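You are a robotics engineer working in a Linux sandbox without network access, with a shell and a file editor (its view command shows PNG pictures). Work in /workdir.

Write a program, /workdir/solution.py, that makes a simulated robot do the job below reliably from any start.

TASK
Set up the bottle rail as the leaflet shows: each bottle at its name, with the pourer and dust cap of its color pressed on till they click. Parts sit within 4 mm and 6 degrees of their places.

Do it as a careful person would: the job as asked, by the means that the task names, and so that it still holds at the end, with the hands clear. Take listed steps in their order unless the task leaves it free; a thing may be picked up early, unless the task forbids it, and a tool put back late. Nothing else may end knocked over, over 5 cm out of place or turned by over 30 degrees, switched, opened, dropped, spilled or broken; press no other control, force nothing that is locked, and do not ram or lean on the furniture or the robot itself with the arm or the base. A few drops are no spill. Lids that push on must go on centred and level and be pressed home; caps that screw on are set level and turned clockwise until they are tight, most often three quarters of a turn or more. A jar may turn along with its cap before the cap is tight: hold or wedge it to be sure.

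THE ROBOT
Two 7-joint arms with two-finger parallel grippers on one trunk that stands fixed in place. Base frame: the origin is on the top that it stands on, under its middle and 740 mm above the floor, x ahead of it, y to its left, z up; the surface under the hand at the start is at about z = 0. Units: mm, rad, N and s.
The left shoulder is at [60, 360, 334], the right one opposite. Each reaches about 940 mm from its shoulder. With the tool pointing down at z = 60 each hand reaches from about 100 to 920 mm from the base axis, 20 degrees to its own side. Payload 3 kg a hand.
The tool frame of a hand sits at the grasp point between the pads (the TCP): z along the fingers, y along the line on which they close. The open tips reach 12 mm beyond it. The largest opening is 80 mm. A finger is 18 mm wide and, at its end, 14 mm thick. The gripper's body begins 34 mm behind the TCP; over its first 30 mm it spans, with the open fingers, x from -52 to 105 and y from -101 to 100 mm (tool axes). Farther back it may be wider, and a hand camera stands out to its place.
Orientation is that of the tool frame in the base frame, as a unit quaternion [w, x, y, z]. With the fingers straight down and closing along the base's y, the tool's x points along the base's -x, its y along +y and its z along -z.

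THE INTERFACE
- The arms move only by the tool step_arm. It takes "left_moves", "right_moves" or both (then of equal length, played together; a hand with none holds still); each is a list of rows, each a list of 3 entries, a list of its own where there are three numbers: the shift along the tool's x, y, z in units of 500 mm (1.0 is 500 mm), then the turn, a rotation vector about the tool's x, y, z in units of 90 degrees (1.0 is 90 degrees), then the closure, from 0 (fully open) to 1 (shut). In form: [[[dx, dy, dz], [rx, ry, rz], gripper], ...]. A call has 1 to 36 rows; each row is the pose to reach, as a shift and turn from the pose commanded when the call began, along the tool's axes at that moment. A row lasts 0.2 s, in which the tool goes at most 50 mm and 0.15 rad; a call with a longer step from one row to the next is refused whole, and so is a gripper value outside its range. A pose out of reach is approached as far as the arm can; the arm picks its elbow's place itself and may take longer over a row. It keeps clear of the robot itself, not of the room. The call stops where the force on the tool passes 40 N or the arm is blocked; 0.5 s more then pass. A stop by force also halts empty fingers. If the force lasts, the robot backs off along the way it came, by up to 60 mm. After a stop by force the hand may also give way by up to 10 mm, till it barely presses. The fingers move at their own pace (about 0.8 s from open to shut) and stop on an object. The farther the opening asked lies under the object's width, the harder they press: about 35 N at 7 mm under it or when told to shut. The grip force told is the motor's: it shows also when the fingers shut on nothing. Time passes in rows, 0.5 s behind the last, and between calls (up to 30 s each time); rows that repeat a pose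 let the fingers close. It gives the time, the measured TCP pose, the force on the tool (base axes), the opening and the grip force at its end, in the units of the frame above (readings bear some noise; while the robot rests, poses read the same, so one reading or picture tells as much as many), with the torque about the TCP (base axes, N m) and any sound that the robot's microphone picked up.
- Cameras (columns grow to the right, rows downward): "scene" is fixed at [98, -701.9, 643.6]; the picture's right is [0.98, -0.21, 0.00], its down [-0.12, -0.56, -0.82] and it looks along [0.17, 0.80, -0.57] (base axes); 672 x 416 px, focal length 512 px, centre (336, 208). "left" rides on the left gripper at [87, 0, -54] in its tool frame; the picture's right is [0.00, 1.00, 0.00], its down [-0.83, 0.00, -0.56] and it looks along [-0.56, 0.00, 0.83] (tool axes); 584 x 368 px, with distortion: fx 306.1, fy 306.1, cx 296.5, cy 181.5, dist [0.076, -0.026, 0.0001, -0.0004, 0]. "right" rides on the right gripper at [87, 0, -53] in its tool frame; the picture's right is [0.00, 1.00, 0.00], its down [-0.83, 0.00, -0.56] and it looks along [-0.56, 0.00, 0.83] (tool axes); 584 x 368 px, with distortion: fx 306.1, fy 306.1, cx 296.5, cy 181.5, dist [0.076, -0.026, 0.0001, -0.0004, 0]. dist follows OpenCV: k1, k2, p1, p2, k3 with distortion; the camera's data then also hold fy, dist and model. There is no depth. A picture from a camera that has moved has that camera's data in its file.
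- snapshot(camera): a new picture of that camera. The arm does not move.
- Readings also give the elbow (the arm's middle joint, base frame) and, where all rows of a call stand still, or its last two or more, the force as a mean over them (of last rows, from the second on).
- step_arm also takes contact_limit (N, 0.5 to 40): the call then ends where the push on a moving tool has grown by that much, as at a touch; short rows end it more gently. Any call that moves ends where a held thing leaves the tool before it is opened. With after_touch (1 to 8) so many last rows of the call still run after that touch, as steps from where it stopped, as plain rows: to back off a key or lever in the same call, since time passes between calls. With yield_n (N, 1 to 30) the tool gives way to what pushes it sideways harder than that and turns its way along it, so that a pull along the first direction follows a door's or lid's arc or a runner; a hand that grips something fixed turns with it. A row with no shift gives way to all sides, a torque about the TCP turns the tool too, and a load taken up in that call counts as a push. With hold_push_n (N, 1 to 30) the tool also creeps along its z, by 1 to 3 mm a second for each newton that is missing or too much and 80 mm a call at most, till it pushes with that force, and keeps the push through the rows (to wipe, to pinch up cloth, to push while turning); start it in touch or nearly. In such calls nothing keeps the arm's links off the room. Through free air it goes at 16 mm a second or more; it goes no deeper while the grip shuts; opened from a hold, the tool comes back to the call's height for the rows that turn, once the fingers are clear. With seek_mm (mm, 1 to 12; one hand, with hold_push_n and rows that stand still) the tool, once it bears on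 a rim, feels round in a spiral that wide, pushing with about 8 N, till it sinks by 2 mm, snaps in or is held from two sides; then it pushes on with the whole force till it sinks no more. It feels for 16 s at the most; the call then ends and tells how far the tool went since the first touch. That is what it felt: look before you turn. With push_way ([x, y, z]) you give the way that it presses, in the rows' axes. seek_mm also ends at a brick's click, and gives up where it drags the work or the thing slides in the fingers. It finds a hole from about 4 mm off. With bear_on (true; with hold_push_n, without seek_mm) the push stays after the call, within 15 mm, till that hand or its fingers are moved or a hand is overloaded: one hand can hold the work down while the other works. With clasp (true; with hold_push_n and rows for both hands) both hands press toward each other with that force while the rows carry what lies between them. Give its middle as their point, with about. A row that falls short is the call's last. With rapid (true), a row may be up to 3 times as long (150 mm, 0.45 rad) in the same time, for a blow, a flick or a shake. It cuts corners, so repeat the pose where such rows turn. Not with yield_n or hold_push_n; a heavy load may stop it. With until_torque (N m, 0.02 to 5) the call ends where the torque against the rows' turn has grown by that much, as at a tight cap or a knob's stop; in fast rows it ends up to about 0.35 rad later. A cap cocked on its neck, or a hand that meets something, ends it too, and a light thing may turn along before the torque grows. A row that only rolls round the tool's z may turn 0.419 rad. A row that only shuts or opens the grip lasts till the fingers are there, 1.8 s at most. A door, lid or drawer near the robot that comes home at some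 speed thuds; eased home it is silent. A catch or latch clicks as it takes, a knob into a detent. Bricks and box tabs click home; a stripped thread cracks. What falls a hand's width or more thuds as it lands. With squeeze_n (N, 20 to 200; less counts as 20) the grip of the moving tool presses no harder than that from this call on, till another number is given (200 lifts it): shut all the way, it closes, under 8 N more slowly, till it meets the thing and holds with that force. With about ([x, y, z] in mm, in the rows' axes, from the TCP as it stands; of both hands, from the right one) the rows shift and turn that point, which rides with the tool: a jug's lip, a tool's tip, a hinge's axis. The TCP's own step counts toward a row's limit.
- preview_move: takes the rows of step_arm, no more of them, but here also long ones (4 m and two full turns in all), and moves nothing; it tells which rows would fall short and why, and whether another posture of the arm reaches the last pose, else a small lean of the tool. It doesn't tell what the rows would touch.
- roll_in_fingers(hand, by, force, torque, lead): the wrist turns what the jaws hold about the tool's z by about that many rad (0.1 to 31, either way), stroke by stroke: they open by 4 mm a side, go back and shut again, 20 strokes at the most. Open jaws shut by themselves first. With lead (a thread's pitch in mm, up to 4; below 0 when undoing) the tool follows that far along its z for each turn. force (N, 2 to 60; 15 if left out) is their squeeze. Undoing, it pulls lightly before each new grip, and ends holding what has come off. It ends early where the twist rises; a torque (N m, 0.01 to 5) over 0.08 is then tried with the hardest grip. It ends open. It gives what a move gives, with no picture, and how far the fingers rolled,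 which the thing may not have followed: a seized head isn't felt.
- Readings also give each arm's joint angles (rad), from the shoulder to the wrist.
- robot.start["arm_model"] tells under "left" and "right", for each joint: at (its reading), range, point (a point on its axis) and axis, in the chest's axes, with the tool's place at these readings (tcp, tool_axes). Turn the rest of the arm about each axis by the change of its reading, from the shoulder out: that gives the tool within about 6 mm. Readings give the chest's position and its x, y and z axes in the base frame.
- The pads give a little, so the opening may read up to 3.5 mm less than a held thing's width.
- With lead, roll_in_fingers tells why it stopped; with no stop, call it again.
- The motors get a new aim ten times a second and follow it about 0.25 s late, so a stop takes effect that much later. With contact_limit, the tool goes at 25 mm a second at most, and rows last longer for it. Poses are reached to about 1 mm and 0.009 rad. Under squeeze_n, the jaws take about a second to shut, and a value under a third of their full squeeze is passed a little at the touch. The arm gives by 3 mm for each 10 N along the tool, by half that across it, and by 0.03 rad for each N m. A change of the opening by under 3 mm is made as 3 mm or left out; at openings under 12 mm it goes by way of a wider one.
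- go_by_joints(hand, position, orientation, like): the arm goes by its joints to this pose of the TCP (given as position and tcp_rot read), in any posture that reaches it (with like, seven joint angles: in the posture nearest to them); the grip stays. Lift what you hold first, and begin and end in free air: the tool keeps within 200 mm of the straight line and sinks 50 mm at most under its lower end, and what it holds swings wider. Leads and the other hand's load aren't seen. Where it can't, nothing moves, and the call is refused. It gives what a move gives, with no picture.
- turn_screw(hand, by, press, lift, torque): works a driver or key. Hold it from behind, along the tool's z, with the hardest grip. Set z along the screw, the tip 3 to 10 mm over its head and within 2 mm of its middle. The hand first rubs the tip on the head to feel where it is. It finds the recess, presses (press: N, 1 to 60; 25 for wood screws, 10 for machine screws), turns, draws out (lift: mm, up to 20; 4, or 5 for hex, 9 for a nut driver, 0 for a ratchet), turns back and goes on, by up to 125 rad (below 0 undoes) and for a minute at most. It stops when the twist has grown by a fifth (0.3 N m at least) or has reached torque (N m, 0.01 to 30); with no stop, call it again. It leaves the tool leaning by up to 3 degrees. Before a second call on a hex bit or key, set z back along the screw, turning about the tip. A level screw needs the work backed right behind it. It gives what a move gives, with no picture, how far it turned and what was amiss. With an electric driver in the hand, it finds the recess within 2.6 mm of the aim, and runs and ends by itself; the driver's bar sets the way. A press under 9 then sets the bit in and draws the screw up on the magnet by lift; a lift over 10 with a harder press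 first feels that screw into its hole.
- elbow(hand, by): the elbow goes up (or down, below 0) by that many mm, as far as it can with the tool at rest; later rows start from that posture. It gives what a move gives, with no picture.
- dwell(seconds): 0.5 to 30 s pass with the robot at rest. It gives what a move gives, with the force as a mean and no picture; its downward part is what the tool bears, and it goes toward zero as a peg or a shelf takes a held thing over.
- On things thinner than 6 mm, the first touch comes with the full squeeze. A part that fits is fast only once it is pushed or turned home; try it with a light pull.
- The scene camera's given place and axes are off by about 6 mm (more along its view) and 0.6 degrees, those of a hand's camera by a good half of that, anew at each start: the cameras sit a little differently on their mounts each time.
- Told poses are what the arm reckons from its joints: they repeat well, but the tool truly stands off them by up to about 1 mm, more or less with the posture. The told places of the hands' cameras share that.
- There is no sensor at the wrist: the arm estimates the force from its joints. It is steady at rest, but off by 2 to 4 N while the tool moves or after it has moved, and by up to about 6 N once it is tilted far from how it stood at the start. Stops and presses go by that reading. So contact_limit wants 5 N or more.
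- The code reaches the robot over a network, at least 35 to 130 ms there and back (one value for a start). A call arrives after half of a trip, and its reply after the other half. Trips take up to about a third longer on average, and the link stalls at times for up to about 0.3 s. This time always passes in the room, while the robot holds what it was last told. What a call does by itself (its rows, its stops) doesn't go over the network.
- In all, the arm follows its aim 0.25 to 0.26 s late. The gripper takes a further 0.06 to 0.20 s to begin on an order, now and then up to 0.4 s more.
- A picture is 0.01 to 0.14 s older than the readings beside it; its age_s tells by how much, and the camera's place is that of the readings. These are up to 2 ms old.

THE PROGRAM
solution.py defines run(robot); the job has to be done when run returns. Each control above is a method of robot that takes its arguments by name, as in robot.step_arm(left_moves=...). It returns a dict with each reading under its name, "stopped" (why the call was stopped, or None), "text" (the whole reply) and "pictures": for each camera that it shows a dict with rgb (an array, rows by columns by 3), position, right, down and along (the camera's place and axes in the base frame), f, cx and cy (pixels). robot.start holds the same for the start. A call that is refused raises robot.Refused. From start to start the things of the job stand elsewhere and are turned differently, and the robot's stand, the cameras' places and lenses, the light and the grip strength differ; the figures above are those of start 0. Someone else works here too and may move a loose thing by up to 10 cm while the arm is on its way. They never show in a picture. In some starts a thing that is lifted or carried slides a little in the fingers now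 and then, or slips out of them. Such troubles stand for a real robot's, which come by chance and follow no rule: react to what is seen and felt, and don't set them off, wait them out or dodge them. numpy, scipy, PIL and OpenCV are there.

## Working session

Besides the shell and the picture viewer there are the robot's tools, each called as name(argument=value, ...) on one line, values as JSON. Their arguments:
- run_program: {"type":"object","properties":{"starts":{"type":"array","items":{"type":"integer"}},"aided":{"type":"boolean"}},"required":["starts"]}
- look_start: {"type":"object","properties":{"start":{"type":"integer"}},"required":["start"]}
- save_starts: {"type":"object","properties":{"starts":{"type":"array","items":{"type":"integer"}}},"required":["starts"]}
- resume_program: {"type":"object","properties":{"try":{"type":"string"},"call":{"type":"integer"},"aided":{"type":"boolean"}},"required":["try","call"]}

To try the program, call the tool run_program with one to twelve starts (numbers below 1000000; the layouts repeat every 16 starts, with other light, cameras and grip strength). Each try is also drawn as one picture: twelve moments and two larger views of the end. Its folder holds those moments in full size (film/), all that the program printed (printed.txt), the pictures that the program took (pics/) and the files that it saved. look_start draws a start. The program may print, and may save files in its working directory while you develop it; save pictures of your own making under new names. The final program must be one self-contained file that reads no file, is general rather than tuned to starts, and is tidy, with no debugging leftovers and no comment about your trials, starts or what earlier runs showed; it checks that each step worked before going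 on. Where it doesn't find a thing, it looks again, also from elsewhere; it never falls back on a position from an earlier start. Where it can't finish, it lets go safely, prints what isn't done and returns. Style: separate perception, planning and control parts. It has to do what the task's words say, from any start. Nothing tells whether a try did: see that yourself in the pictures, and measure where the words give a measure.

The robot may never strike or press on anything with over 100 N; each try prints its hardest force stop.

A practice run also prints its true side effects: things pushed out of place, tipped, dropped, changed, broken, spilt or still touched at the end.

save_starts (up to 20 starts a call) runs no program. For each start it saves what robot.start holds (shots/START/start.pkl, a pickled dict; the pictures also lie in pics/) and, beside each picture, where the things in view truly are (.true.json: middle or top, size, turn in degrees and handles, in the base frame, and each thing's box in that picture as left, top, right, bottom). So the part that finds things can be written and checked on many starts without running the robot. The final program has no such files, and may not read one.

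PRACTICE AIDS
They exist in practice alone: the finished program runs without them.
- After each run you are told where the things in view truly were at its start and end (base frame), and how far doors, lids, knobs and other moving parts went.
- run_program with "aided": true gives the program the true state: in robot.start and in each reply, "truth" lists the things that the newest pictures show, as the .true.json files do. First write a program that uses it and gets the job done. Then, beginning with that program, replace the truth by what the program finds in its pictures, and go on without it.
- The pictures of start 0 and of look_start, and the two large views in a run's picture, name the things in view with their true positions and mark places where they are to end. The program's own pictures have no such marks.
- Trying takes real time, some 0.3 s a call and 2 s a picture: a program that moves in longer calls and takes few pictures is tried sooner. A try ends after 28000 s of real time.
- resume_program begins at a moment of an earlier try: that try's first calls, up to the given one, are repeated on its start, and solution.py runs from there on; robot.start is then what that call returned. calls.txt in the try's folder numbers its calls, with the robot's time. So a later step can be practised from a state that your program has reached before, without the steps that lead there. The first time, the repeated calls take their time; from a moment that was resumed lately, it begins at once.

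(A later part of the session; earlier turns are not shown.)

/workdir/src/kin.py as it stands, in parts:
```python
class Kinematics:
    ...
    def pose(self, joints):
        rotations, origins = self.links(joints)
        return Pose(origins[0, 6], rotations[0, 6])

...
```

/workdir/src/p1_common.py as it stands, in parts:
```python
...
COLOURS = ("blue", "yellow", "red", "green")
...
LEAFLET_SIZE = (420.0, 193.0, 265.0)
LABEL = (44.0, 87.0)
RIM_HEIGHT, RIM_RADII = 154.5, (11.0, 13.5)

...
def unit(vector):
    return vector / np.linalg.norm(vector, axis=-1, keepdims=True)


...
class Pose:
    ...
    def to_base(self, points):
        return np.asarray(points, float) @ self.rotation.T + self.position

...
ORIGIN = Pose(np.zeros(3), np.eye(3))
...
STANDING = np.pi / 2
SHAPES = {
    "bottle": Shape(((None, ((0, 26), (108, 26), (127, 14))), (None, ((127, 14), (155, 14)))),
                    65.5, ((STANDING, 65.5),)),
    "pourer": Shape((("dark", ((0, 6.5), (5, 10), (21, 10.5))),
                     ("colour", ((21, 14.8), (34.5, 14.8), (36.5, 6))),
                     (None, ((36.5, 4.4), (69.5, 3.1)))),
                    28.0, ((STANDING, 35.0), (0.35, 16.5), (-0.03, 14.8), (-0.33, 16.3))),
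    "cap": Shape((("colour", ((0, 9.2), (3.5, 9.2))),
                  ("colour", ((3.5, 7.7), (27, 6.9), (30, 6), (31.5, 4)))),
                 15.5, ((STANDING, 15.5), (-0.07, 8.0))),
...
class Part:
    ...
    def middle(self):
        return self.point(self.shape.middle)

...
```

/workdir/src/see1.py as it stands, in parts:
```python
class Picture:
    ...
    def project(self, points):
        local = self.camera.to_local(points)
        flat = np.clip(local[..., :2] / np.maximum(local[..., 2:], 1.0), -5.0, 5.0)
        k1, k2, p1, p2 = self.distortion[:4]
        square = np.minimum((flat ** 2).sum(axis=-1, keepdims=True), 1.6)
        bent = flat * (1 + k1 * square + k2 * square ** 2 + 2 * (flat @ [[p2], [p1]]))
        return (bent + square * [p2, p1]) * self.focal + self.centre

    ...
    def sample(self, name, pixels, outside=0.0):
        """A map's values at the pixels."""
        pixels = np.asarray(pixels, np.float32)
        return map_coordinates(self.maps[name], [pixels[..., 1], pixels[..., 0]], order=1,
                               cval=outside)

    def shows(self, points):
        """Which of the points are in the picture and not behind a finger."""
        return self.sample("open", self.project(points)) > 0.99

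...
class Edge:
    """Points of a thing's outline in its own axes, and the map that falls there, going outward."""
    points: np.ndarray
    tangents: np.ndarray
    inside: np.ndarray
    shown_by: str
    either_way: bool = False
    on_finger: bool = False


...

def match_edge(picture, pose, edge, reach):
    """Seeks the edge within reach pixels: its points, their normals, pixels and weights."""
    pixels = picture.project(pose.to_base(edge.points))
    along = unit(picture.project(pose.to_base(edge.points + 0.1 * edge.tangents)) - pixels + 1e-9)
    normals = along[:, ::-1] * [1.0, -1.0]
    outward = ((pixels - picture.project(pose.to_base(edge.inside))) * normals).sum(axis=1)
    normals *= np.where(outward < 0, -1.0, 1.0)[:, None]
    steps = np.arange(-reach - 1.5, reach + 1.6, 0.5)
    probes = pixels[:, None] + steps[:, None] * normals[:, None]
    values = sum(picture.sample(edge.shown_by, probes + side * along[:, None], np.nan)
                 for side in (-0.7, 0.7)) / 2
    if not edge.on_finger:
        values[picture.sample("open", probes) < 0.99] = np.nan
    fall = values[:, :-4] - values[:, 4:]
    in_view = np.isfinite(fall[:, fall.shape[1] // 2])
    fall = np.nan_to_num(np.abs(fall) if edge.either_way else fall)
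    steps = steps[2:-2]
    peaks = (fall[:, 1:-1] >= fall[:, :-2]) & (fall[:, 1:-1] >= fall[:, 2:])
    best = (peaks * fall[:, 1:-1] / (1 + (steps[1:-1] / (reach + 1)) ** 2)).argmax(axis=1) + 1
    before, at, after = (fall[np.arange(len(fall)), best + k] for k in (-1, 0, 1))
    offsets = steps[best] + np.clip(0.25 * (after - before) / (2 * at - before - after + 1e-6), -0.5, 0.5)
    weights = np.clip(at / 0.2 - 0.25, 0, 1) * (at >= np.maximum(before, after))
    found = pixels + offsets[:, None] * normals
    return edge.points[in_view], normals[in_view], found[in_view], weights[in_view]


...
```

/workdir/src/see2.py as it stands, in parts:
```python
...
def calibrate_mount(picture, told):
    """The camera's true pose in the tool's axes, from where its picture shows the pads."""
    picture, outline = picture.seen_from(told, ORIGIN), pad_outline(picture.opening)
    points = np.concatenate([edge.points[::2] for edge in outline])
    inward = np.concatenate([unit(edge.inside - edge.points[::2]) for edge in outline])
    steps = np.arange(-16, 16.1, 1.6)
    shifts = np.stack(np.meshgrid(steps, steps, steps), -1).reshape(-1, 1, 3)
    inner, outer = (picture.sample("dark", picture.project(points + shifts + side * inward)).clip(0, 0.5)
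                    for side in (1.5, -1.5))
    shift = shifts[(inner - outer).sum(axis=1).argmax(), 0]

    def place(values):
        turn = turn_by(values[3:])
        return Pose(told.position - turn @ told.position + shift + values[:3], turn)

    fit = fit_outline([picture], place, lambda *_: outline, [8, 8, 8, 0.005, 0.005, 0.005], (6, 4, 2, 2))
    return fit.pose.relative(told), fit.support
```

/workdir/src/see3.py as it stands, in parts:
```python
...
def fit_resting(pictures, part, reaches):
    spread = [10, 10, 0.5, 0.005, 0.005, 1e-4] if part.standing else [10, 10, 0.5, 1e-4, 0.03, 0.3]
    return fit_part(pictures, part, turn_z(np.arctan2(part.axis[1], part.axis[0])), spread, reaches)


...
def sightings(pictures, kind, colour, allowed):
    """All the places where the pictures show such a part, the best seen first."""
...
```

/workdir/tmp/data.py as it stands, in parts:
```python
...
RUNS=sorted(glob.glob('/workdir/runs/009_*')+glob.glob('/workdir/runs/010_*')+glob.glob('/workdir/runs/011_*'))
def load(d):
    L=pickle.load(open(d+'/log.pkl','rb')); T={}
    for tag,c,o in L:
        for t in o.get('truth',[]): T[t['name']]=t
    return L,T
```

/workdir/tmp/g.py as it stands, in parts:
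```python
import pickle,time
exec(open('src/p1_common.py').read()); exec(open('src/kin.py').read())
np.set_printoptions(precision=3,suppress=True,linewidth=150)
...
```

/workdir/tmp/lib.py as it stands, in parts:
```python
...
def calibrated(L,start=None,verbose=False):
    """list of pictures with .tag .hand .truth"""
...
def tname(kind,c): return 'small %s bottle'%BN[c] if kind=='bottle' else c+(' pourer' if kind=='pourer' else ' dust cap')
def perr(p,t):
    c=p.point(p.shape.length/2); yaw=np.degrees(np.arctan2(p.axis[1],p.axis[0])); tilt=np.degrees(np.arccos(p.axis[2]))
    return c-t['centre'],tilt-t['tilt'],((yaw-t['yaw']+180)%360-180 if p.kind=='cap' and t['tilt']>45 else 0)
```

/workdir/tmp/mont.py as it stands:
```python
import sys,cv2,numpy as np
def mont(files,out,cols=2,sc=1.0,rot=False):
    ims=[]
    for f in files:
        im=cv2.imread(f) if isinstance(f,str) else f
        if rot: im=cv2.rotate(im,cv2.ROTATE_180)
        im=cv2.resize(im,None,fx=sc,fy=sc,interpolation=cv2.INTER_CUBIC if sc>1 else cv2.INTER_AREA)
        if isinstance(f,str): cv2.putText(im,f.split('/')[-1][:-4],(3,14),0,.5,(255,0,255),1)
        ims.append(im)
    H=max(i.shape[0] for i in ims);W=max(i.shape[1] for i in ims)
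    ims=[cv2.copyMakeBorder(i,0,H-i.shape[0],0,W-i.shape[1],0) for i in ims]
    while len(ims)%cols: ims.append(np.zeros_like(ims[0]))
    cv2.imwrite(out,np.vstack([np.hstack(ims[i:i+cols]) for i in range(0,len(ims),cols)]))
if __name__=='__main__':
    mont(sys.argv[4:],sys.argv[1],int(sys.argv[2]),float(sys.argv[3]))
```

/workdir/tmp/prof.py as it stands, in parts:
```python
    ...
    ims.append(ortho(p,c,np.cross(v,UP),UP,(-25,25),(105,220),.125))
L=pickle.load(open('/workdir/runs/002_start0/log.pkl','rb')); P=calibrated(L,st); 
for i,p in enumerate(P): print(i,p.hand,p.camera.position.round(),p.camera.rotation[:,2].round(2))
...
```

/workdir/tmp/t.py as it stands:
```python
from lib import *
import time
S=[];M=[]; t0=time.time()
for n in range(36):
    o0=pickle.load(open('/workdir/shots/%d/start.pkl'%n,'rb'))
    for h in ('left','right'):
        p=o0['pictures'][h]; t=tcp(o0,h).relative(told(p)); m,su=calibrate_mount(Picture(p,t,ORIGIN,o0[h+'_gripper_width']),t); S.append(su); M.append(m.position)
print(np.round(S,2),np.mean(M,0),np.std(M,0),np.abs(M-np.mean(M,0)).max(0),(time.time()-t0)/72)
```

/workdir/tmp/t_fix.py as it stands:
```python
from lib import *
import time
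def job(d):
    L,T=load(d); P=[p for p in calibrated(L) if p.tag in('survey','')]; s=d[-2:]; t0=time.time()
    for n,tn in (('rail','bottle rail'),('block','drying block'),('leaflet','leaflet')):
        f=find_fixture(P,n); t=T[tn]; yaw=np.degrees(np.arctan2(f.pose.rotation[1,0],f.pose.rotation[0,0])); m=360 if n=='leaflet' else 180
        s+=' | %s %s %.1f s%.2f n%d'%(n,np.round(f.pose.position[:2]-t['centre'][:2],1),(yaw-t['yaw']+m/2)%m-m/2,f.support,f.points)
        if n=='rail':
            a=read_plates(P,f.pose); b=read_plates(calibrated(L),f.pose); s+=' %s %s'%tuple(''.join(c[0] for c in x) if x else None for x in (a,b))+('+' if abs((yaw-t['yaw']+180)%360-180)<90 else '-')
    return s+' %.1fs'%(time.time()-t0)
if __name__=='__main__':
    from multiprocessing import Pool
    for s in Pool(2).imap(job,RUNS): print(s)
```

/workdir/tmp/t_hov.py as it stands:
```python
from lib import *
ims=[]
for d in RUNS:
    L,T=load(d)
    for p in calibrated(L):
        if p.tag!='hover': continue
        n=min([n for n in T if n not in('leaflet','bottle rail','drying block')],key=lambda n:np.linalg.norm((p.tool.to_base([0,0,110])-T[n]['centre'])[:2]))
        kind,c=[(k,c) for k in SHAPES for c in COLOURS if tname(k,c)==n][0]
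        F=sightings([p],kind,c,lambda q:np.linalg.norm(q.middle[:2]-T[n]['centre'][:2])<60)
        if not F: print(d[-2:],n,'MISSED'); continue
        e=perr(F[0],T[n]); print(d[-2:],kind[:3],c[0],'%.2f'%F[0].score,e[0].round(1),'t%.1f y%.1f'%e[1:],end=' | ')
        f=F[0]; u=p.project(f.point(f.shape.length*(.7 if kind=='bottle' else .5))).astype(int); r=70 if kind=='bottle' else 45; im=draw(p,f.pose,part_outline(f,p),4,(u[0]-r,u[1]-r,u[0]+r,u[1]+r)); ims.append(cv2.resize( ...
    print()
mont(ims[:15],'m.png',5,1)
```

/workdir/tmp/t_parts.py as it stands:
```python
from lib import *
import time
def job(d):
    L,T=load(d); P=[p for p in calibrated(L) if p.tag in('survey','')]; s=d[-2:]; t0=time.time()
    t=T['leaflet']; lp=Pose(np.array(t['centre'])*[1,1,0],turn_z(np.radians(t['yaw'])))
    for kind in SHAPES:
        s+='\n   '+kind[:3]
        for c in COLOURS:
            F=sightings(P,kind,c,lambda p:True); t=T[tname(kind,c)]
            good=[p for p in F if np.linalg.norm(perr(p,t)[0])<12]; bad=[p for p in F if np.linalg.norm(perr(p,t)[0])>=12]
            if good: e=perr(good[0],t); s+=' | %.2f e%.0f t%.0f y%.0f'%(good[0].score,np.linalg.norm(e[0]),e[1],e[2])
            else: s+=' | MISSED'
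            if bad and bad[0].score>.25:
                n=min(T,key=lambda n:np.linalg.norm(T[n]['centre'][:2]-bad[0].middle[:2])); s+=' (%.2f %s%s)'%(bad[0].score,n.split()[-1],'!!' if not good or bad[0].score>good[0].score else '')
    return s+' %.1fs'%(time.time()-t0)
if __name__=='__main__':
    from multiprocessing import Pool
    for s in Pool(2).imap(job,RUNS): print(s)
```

View /workdir/tmp/m.png

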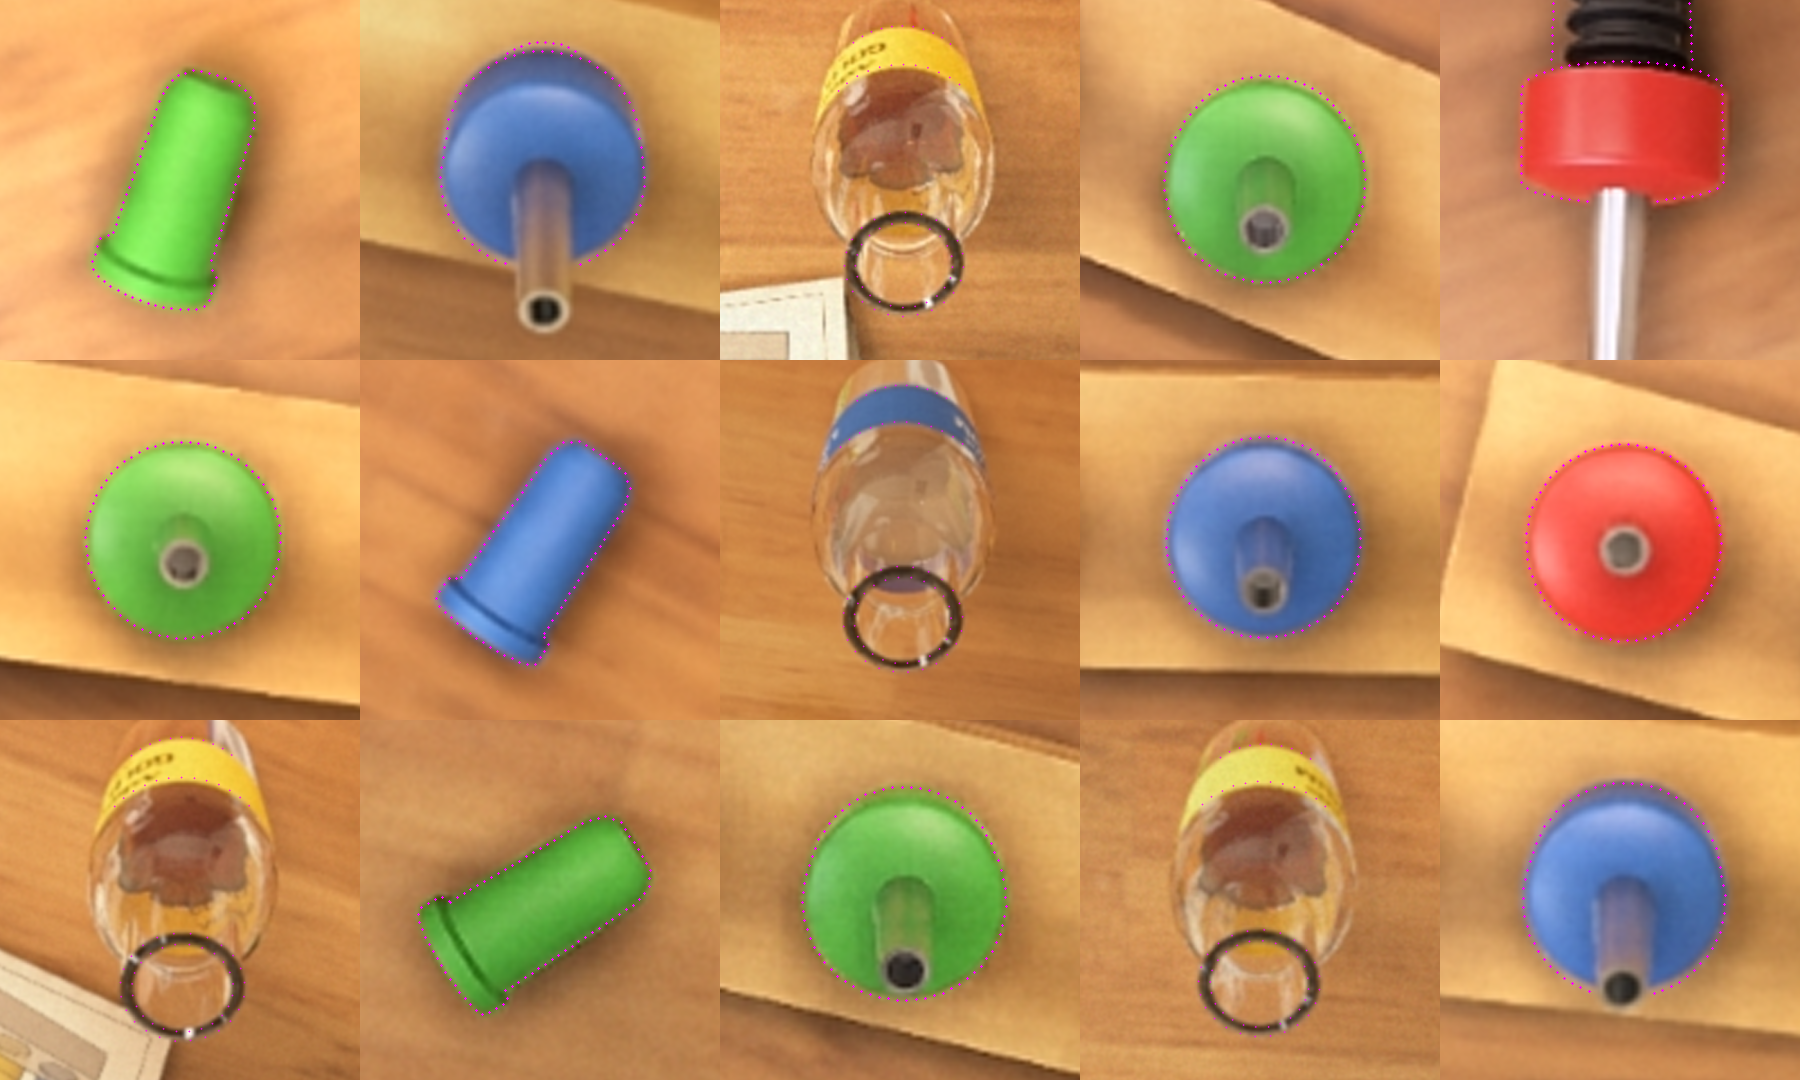

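```bash
cd /workdir && python3 - <<'E'
s=open('src/see1.py').read()
a=s.index('def match_edge'); b=s.index('    steps = np.arange(-reach - 1.5')
s=s[:a]+'''def edge_pixels(picture, pose, edge):
    """Where an edge lies in the picture: its pixels, and the directions along it and outward."""
    pixels = picture.project(pose.to_base(edge.points))
    along = unit(picture.project(pose.to_base(edge.points + 0.1 * edge.tangents)) - pixels + 1e-9)
    normals = along[:, ::-1] * [1.0, -1.0]
    outward = ((pixels - picture.project(pose.to_base(edge.inside))) * normals).sum(axis=1)
    return pixels, along, normals * np.where(outward < 0, -1.0, 1.0)[:, None]


def best_shift(picture, pose, outline, shifts, blur):
    """The one of the shifts that puts the outline on the most edges, give or take blur pixels."""
    scores = np.zeros(len(shifts))
    for edge in outline:
        normals = edge_pixels(picture, pose, edge)[2][::2]
        pixels = picture.project(pose.to_base(edge.points[::2]) + shifts[:, None])
        inner, outer = (picture.sample(edge.shown_by, pixels + side * normals, np.nan) for side in (-blur, blur))
        scores += np.nansum((inner - outer).clip(-0.4, 0.4), axis=1)
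    return shifts[scores.argmax()]


def lattice(*steps):
    return np.stack(np.meshgrid(*steps, indexing="ij"), -1).reshape(-1, len(steps))


def match_edge(picture, pose, edge, reach):
    """Seeks the edge within reach pixels: its points, their normals, pixels and weights."""
    pixels, along, normals = edge_pixels(picture, pose, edge)
'''+s[b:]
s=s.replace("    either_way: bool = False\n","").replace("np.nan_to_num(np.abs(fall) if edge.either_way else fall)","np.nan_to_num(fall)")
open('src/see1.py','w').write(s)
s=open('src/see2.py').read()
a=s.index('    points = np.concatenate([edge.points[::2]'); b=s.index('\n    def place')
s=s[:a]+'''    shift = best_shift(picture, ORIGIN, outline, lattice(*[np.arange(-16, 16.1, 1.6)] * 3), 3.0)
'''+s[b:]
open('src/see2.py','w').write(s)
E
cd tmp; python3 t.py | tail -1; cat > tune.py <<'E'
import lib
from lib import *
S=[]
def add(P,T=None):
    for p in P:
        TT=T or p.truth
        for kind in SHAPES:
            for c in COLOURS:
                t=TT.get(tname(kind,c))
                if not t or np.linalg.norm(p.camera.position-t['centre'])>(330 if kind=='bottle' else 240) or not p.shows([t['centre']])[0]: continue
                F=sightings([p],kind,c,lambda q:np.linalg.norm(q.middle[:2]-t['centre'][:2])<30)
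                if F and F[0].score>.4 and np.linalg.norm(perr(F[0],t)[0])<5: S.append((p,F[0]))
for d in RUNS:
    L,T=load(d); add([p for p in calibrated(L) if p.tag=='hover'],T)
for r,n in (('002_start0',0),('007_start32',32)):
    add([p for p in calibrated(pickle.load(open('/workdir/runs/%s/log.pkl'%r,'rb')),pickle.load(open('/workdir/shots/%d/start.pkl'%n,'rb'))) if p.opening>60])
def setshape(kind,v):
    s=SHAPES[kind]
    if kind=='bottle': lib.LABEL=tuple(v[:2]); lib.RIM_HEIGHT=v[2]; lib.RIM_RADII=tuple(v[3:5])
    if kind=='pourer': SHAPES[kind]=replace(s,bands=(('dark',((v[0],v[1]),(5,v[2]),(21,v[3]))),('colour',((21,v[4]),(v[5],v[4]),(v[6],6))),s.bands[2]))
    if kind=='cap': SHAPES[kind]=replace(s,bands=(('colour',((0,v[0]),(v[1],v[0]))),('colour',((v[1],v[2]),(27,v[3]),(v[6]-1.5,v[4]),(v[6],v[5])))))
for kind,v in (('bottle',[44,87,154.5,11,13.5]),('pourer',[0,6.5,10,10.5,14.8,34.5,36.5]),('cap',[9.2,3.5,7.7,6.9,6,4,31.5])):
    K=[x for x in S if x[1].kind==kind]; v=np.array(v,float)
    if kind=='pourer': K=[x for x in K if not x[1].standing]+[x for x in K if x[1].standing][:8]
    K=K[:24]
    def sc(v): setshape(kind,v); return np.mean([fit_resting([p],f,(2,2)).score for p,f in K])
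    b=sc(v); print(kind,len(K),b)
    for st in (.8,.4,.2):
        for i in range(len(v)):
            for sg in (1,-1):
                for _ in range(3):
                    w=v.copy(); w[i]+=sg*st; x=sc(w)
                    if x>b+.001: b,v=x,w
                    else: break
    print(v,b); setshape(kind,v)
E
time python3 tune.py
```

```text
 0.98 0.96 0.98 0.96 0.97 0.96 0.96 0.97 0.98 0.97 0.97 0.94 0.98 0.93 0.97 0.95 0.98 0.98 0.97 0.97 0.97 0.98 0.96 0.95 0.94 0.95 0.98 0.95 0.96 0.96 0.94 0.96 0.97] [ 85.66785778   0.4685902  -52.89257178] [2.92758623 2.27089392 3.69500491] [7.59444961 5.13773725 8.02392526] 0.10657855868339539
bottle 22 0.6011784175537804
[ 46.2  89.6 152.5  10.8  13.3] 0.8396094263643463
pourer 18 0.6886625263747354
[ 0.2  6.9  9.2  8.5 14.8 33.3 36.5] 0.7920269150682173
cap 15 0.8752247533350079
[ 9.2  3.1  8.1  6.9  5.8  3.6 31.5] 0.9000213524163002
real	0m17.436s
user	0m16.971s
sys	0m0.664s
```

```bash
cd /workdir && python3 - <<'E'
s=open('src/p1_common.py').read()
s=s.replace("LABEL = (44.0, 87.0)","LABEL = (46.5, 90.0)").replace("154.5, (11.0, 13.5)","153.3, (10.8, 13.3)")
s=s.replace("65.5, ((STANDING, 65.5),))","68.0, ((STANDING, 68.0),))")
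s=s.replace("((0, 6.5), (5, 10), (21, 10.5))","((0, 6.9), (5, 9.2), (21, 8.8))").replace("(34.5, 14.8)","(33.5, 14.8)")
s=s.replace("((0, 9.2), (3.5, 9.2))","((0, 9.2), (3.2, 9.2))").replace("((3.5, 7.7), (27, 6.9), (30, 6), (31.5, 4))","((3.2, 8.1), (27, 6.9), (30, 5.8), (31.5, 3.6))")
open('src/p1_common.py','w').write(s)
E
cd tmp; python3 t_hov.py | tr '|' '\n' | grep -E 'bot|pou r' | tr '\n' '|'
cd ..; python3 tmp/mont.py tmp/m.png 3 .9 shots/{0,3,5,8,12,21}/pics/000_scene.png
```

```text
 38 bot y 0.85 [ 1.1  0.  -0.6] t0.1 y0.0 | 39 pou r 0.86 [-0.2  0.5 -0. ] t-3.9 y0.0 | 39 small light rum bottle MISSED| 40 bot b 0.87 [-0.8 -0.1 -0.5] t0.1 y0.0 | 41 pou r 0.97 [ 0.3 -1.1 -0.1] t0.0 y0.0 | 41 bot y 0.85 [ 0.2  1.4 -0.6] t0.1 y0.0 | 42 bot y 0.87 [ 1.  -0.1 -0.5] t0.0 y0.0 | 43 bot y 0.88 [ 0.9 -0.  -0.6] t0.0 y0.0 | 44 bot r 0.90 [ 1.4 -0.1 -0.7] t0.2 y0.0 | 45 bot y 0.84 [-0.4  0.  -0.5] t0.1 y0.0 |47 pou r 0.90 [ 1.   0.3 -0.1] t-3.0 y0.0 | 47 bot b 0.80 [ 1.7  0.2 -0.6] t0.1 y0.0 | 48 pou r 0.65 [ 0.9 -0.1 -0.2] t-2.5 y0.0 | 48 bot y 0.88 [ 0.8 -0.6 -0.6] t0.1 y0.0 | 49 small dark rum bottle MISSED|50 bot b 0.86 [ 2.6  0.3 -0.8] t0.4 y0.0 |51 bot g 0.87 [-0.5 -0.9 -0.7] t0.2 y0.0 |
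```

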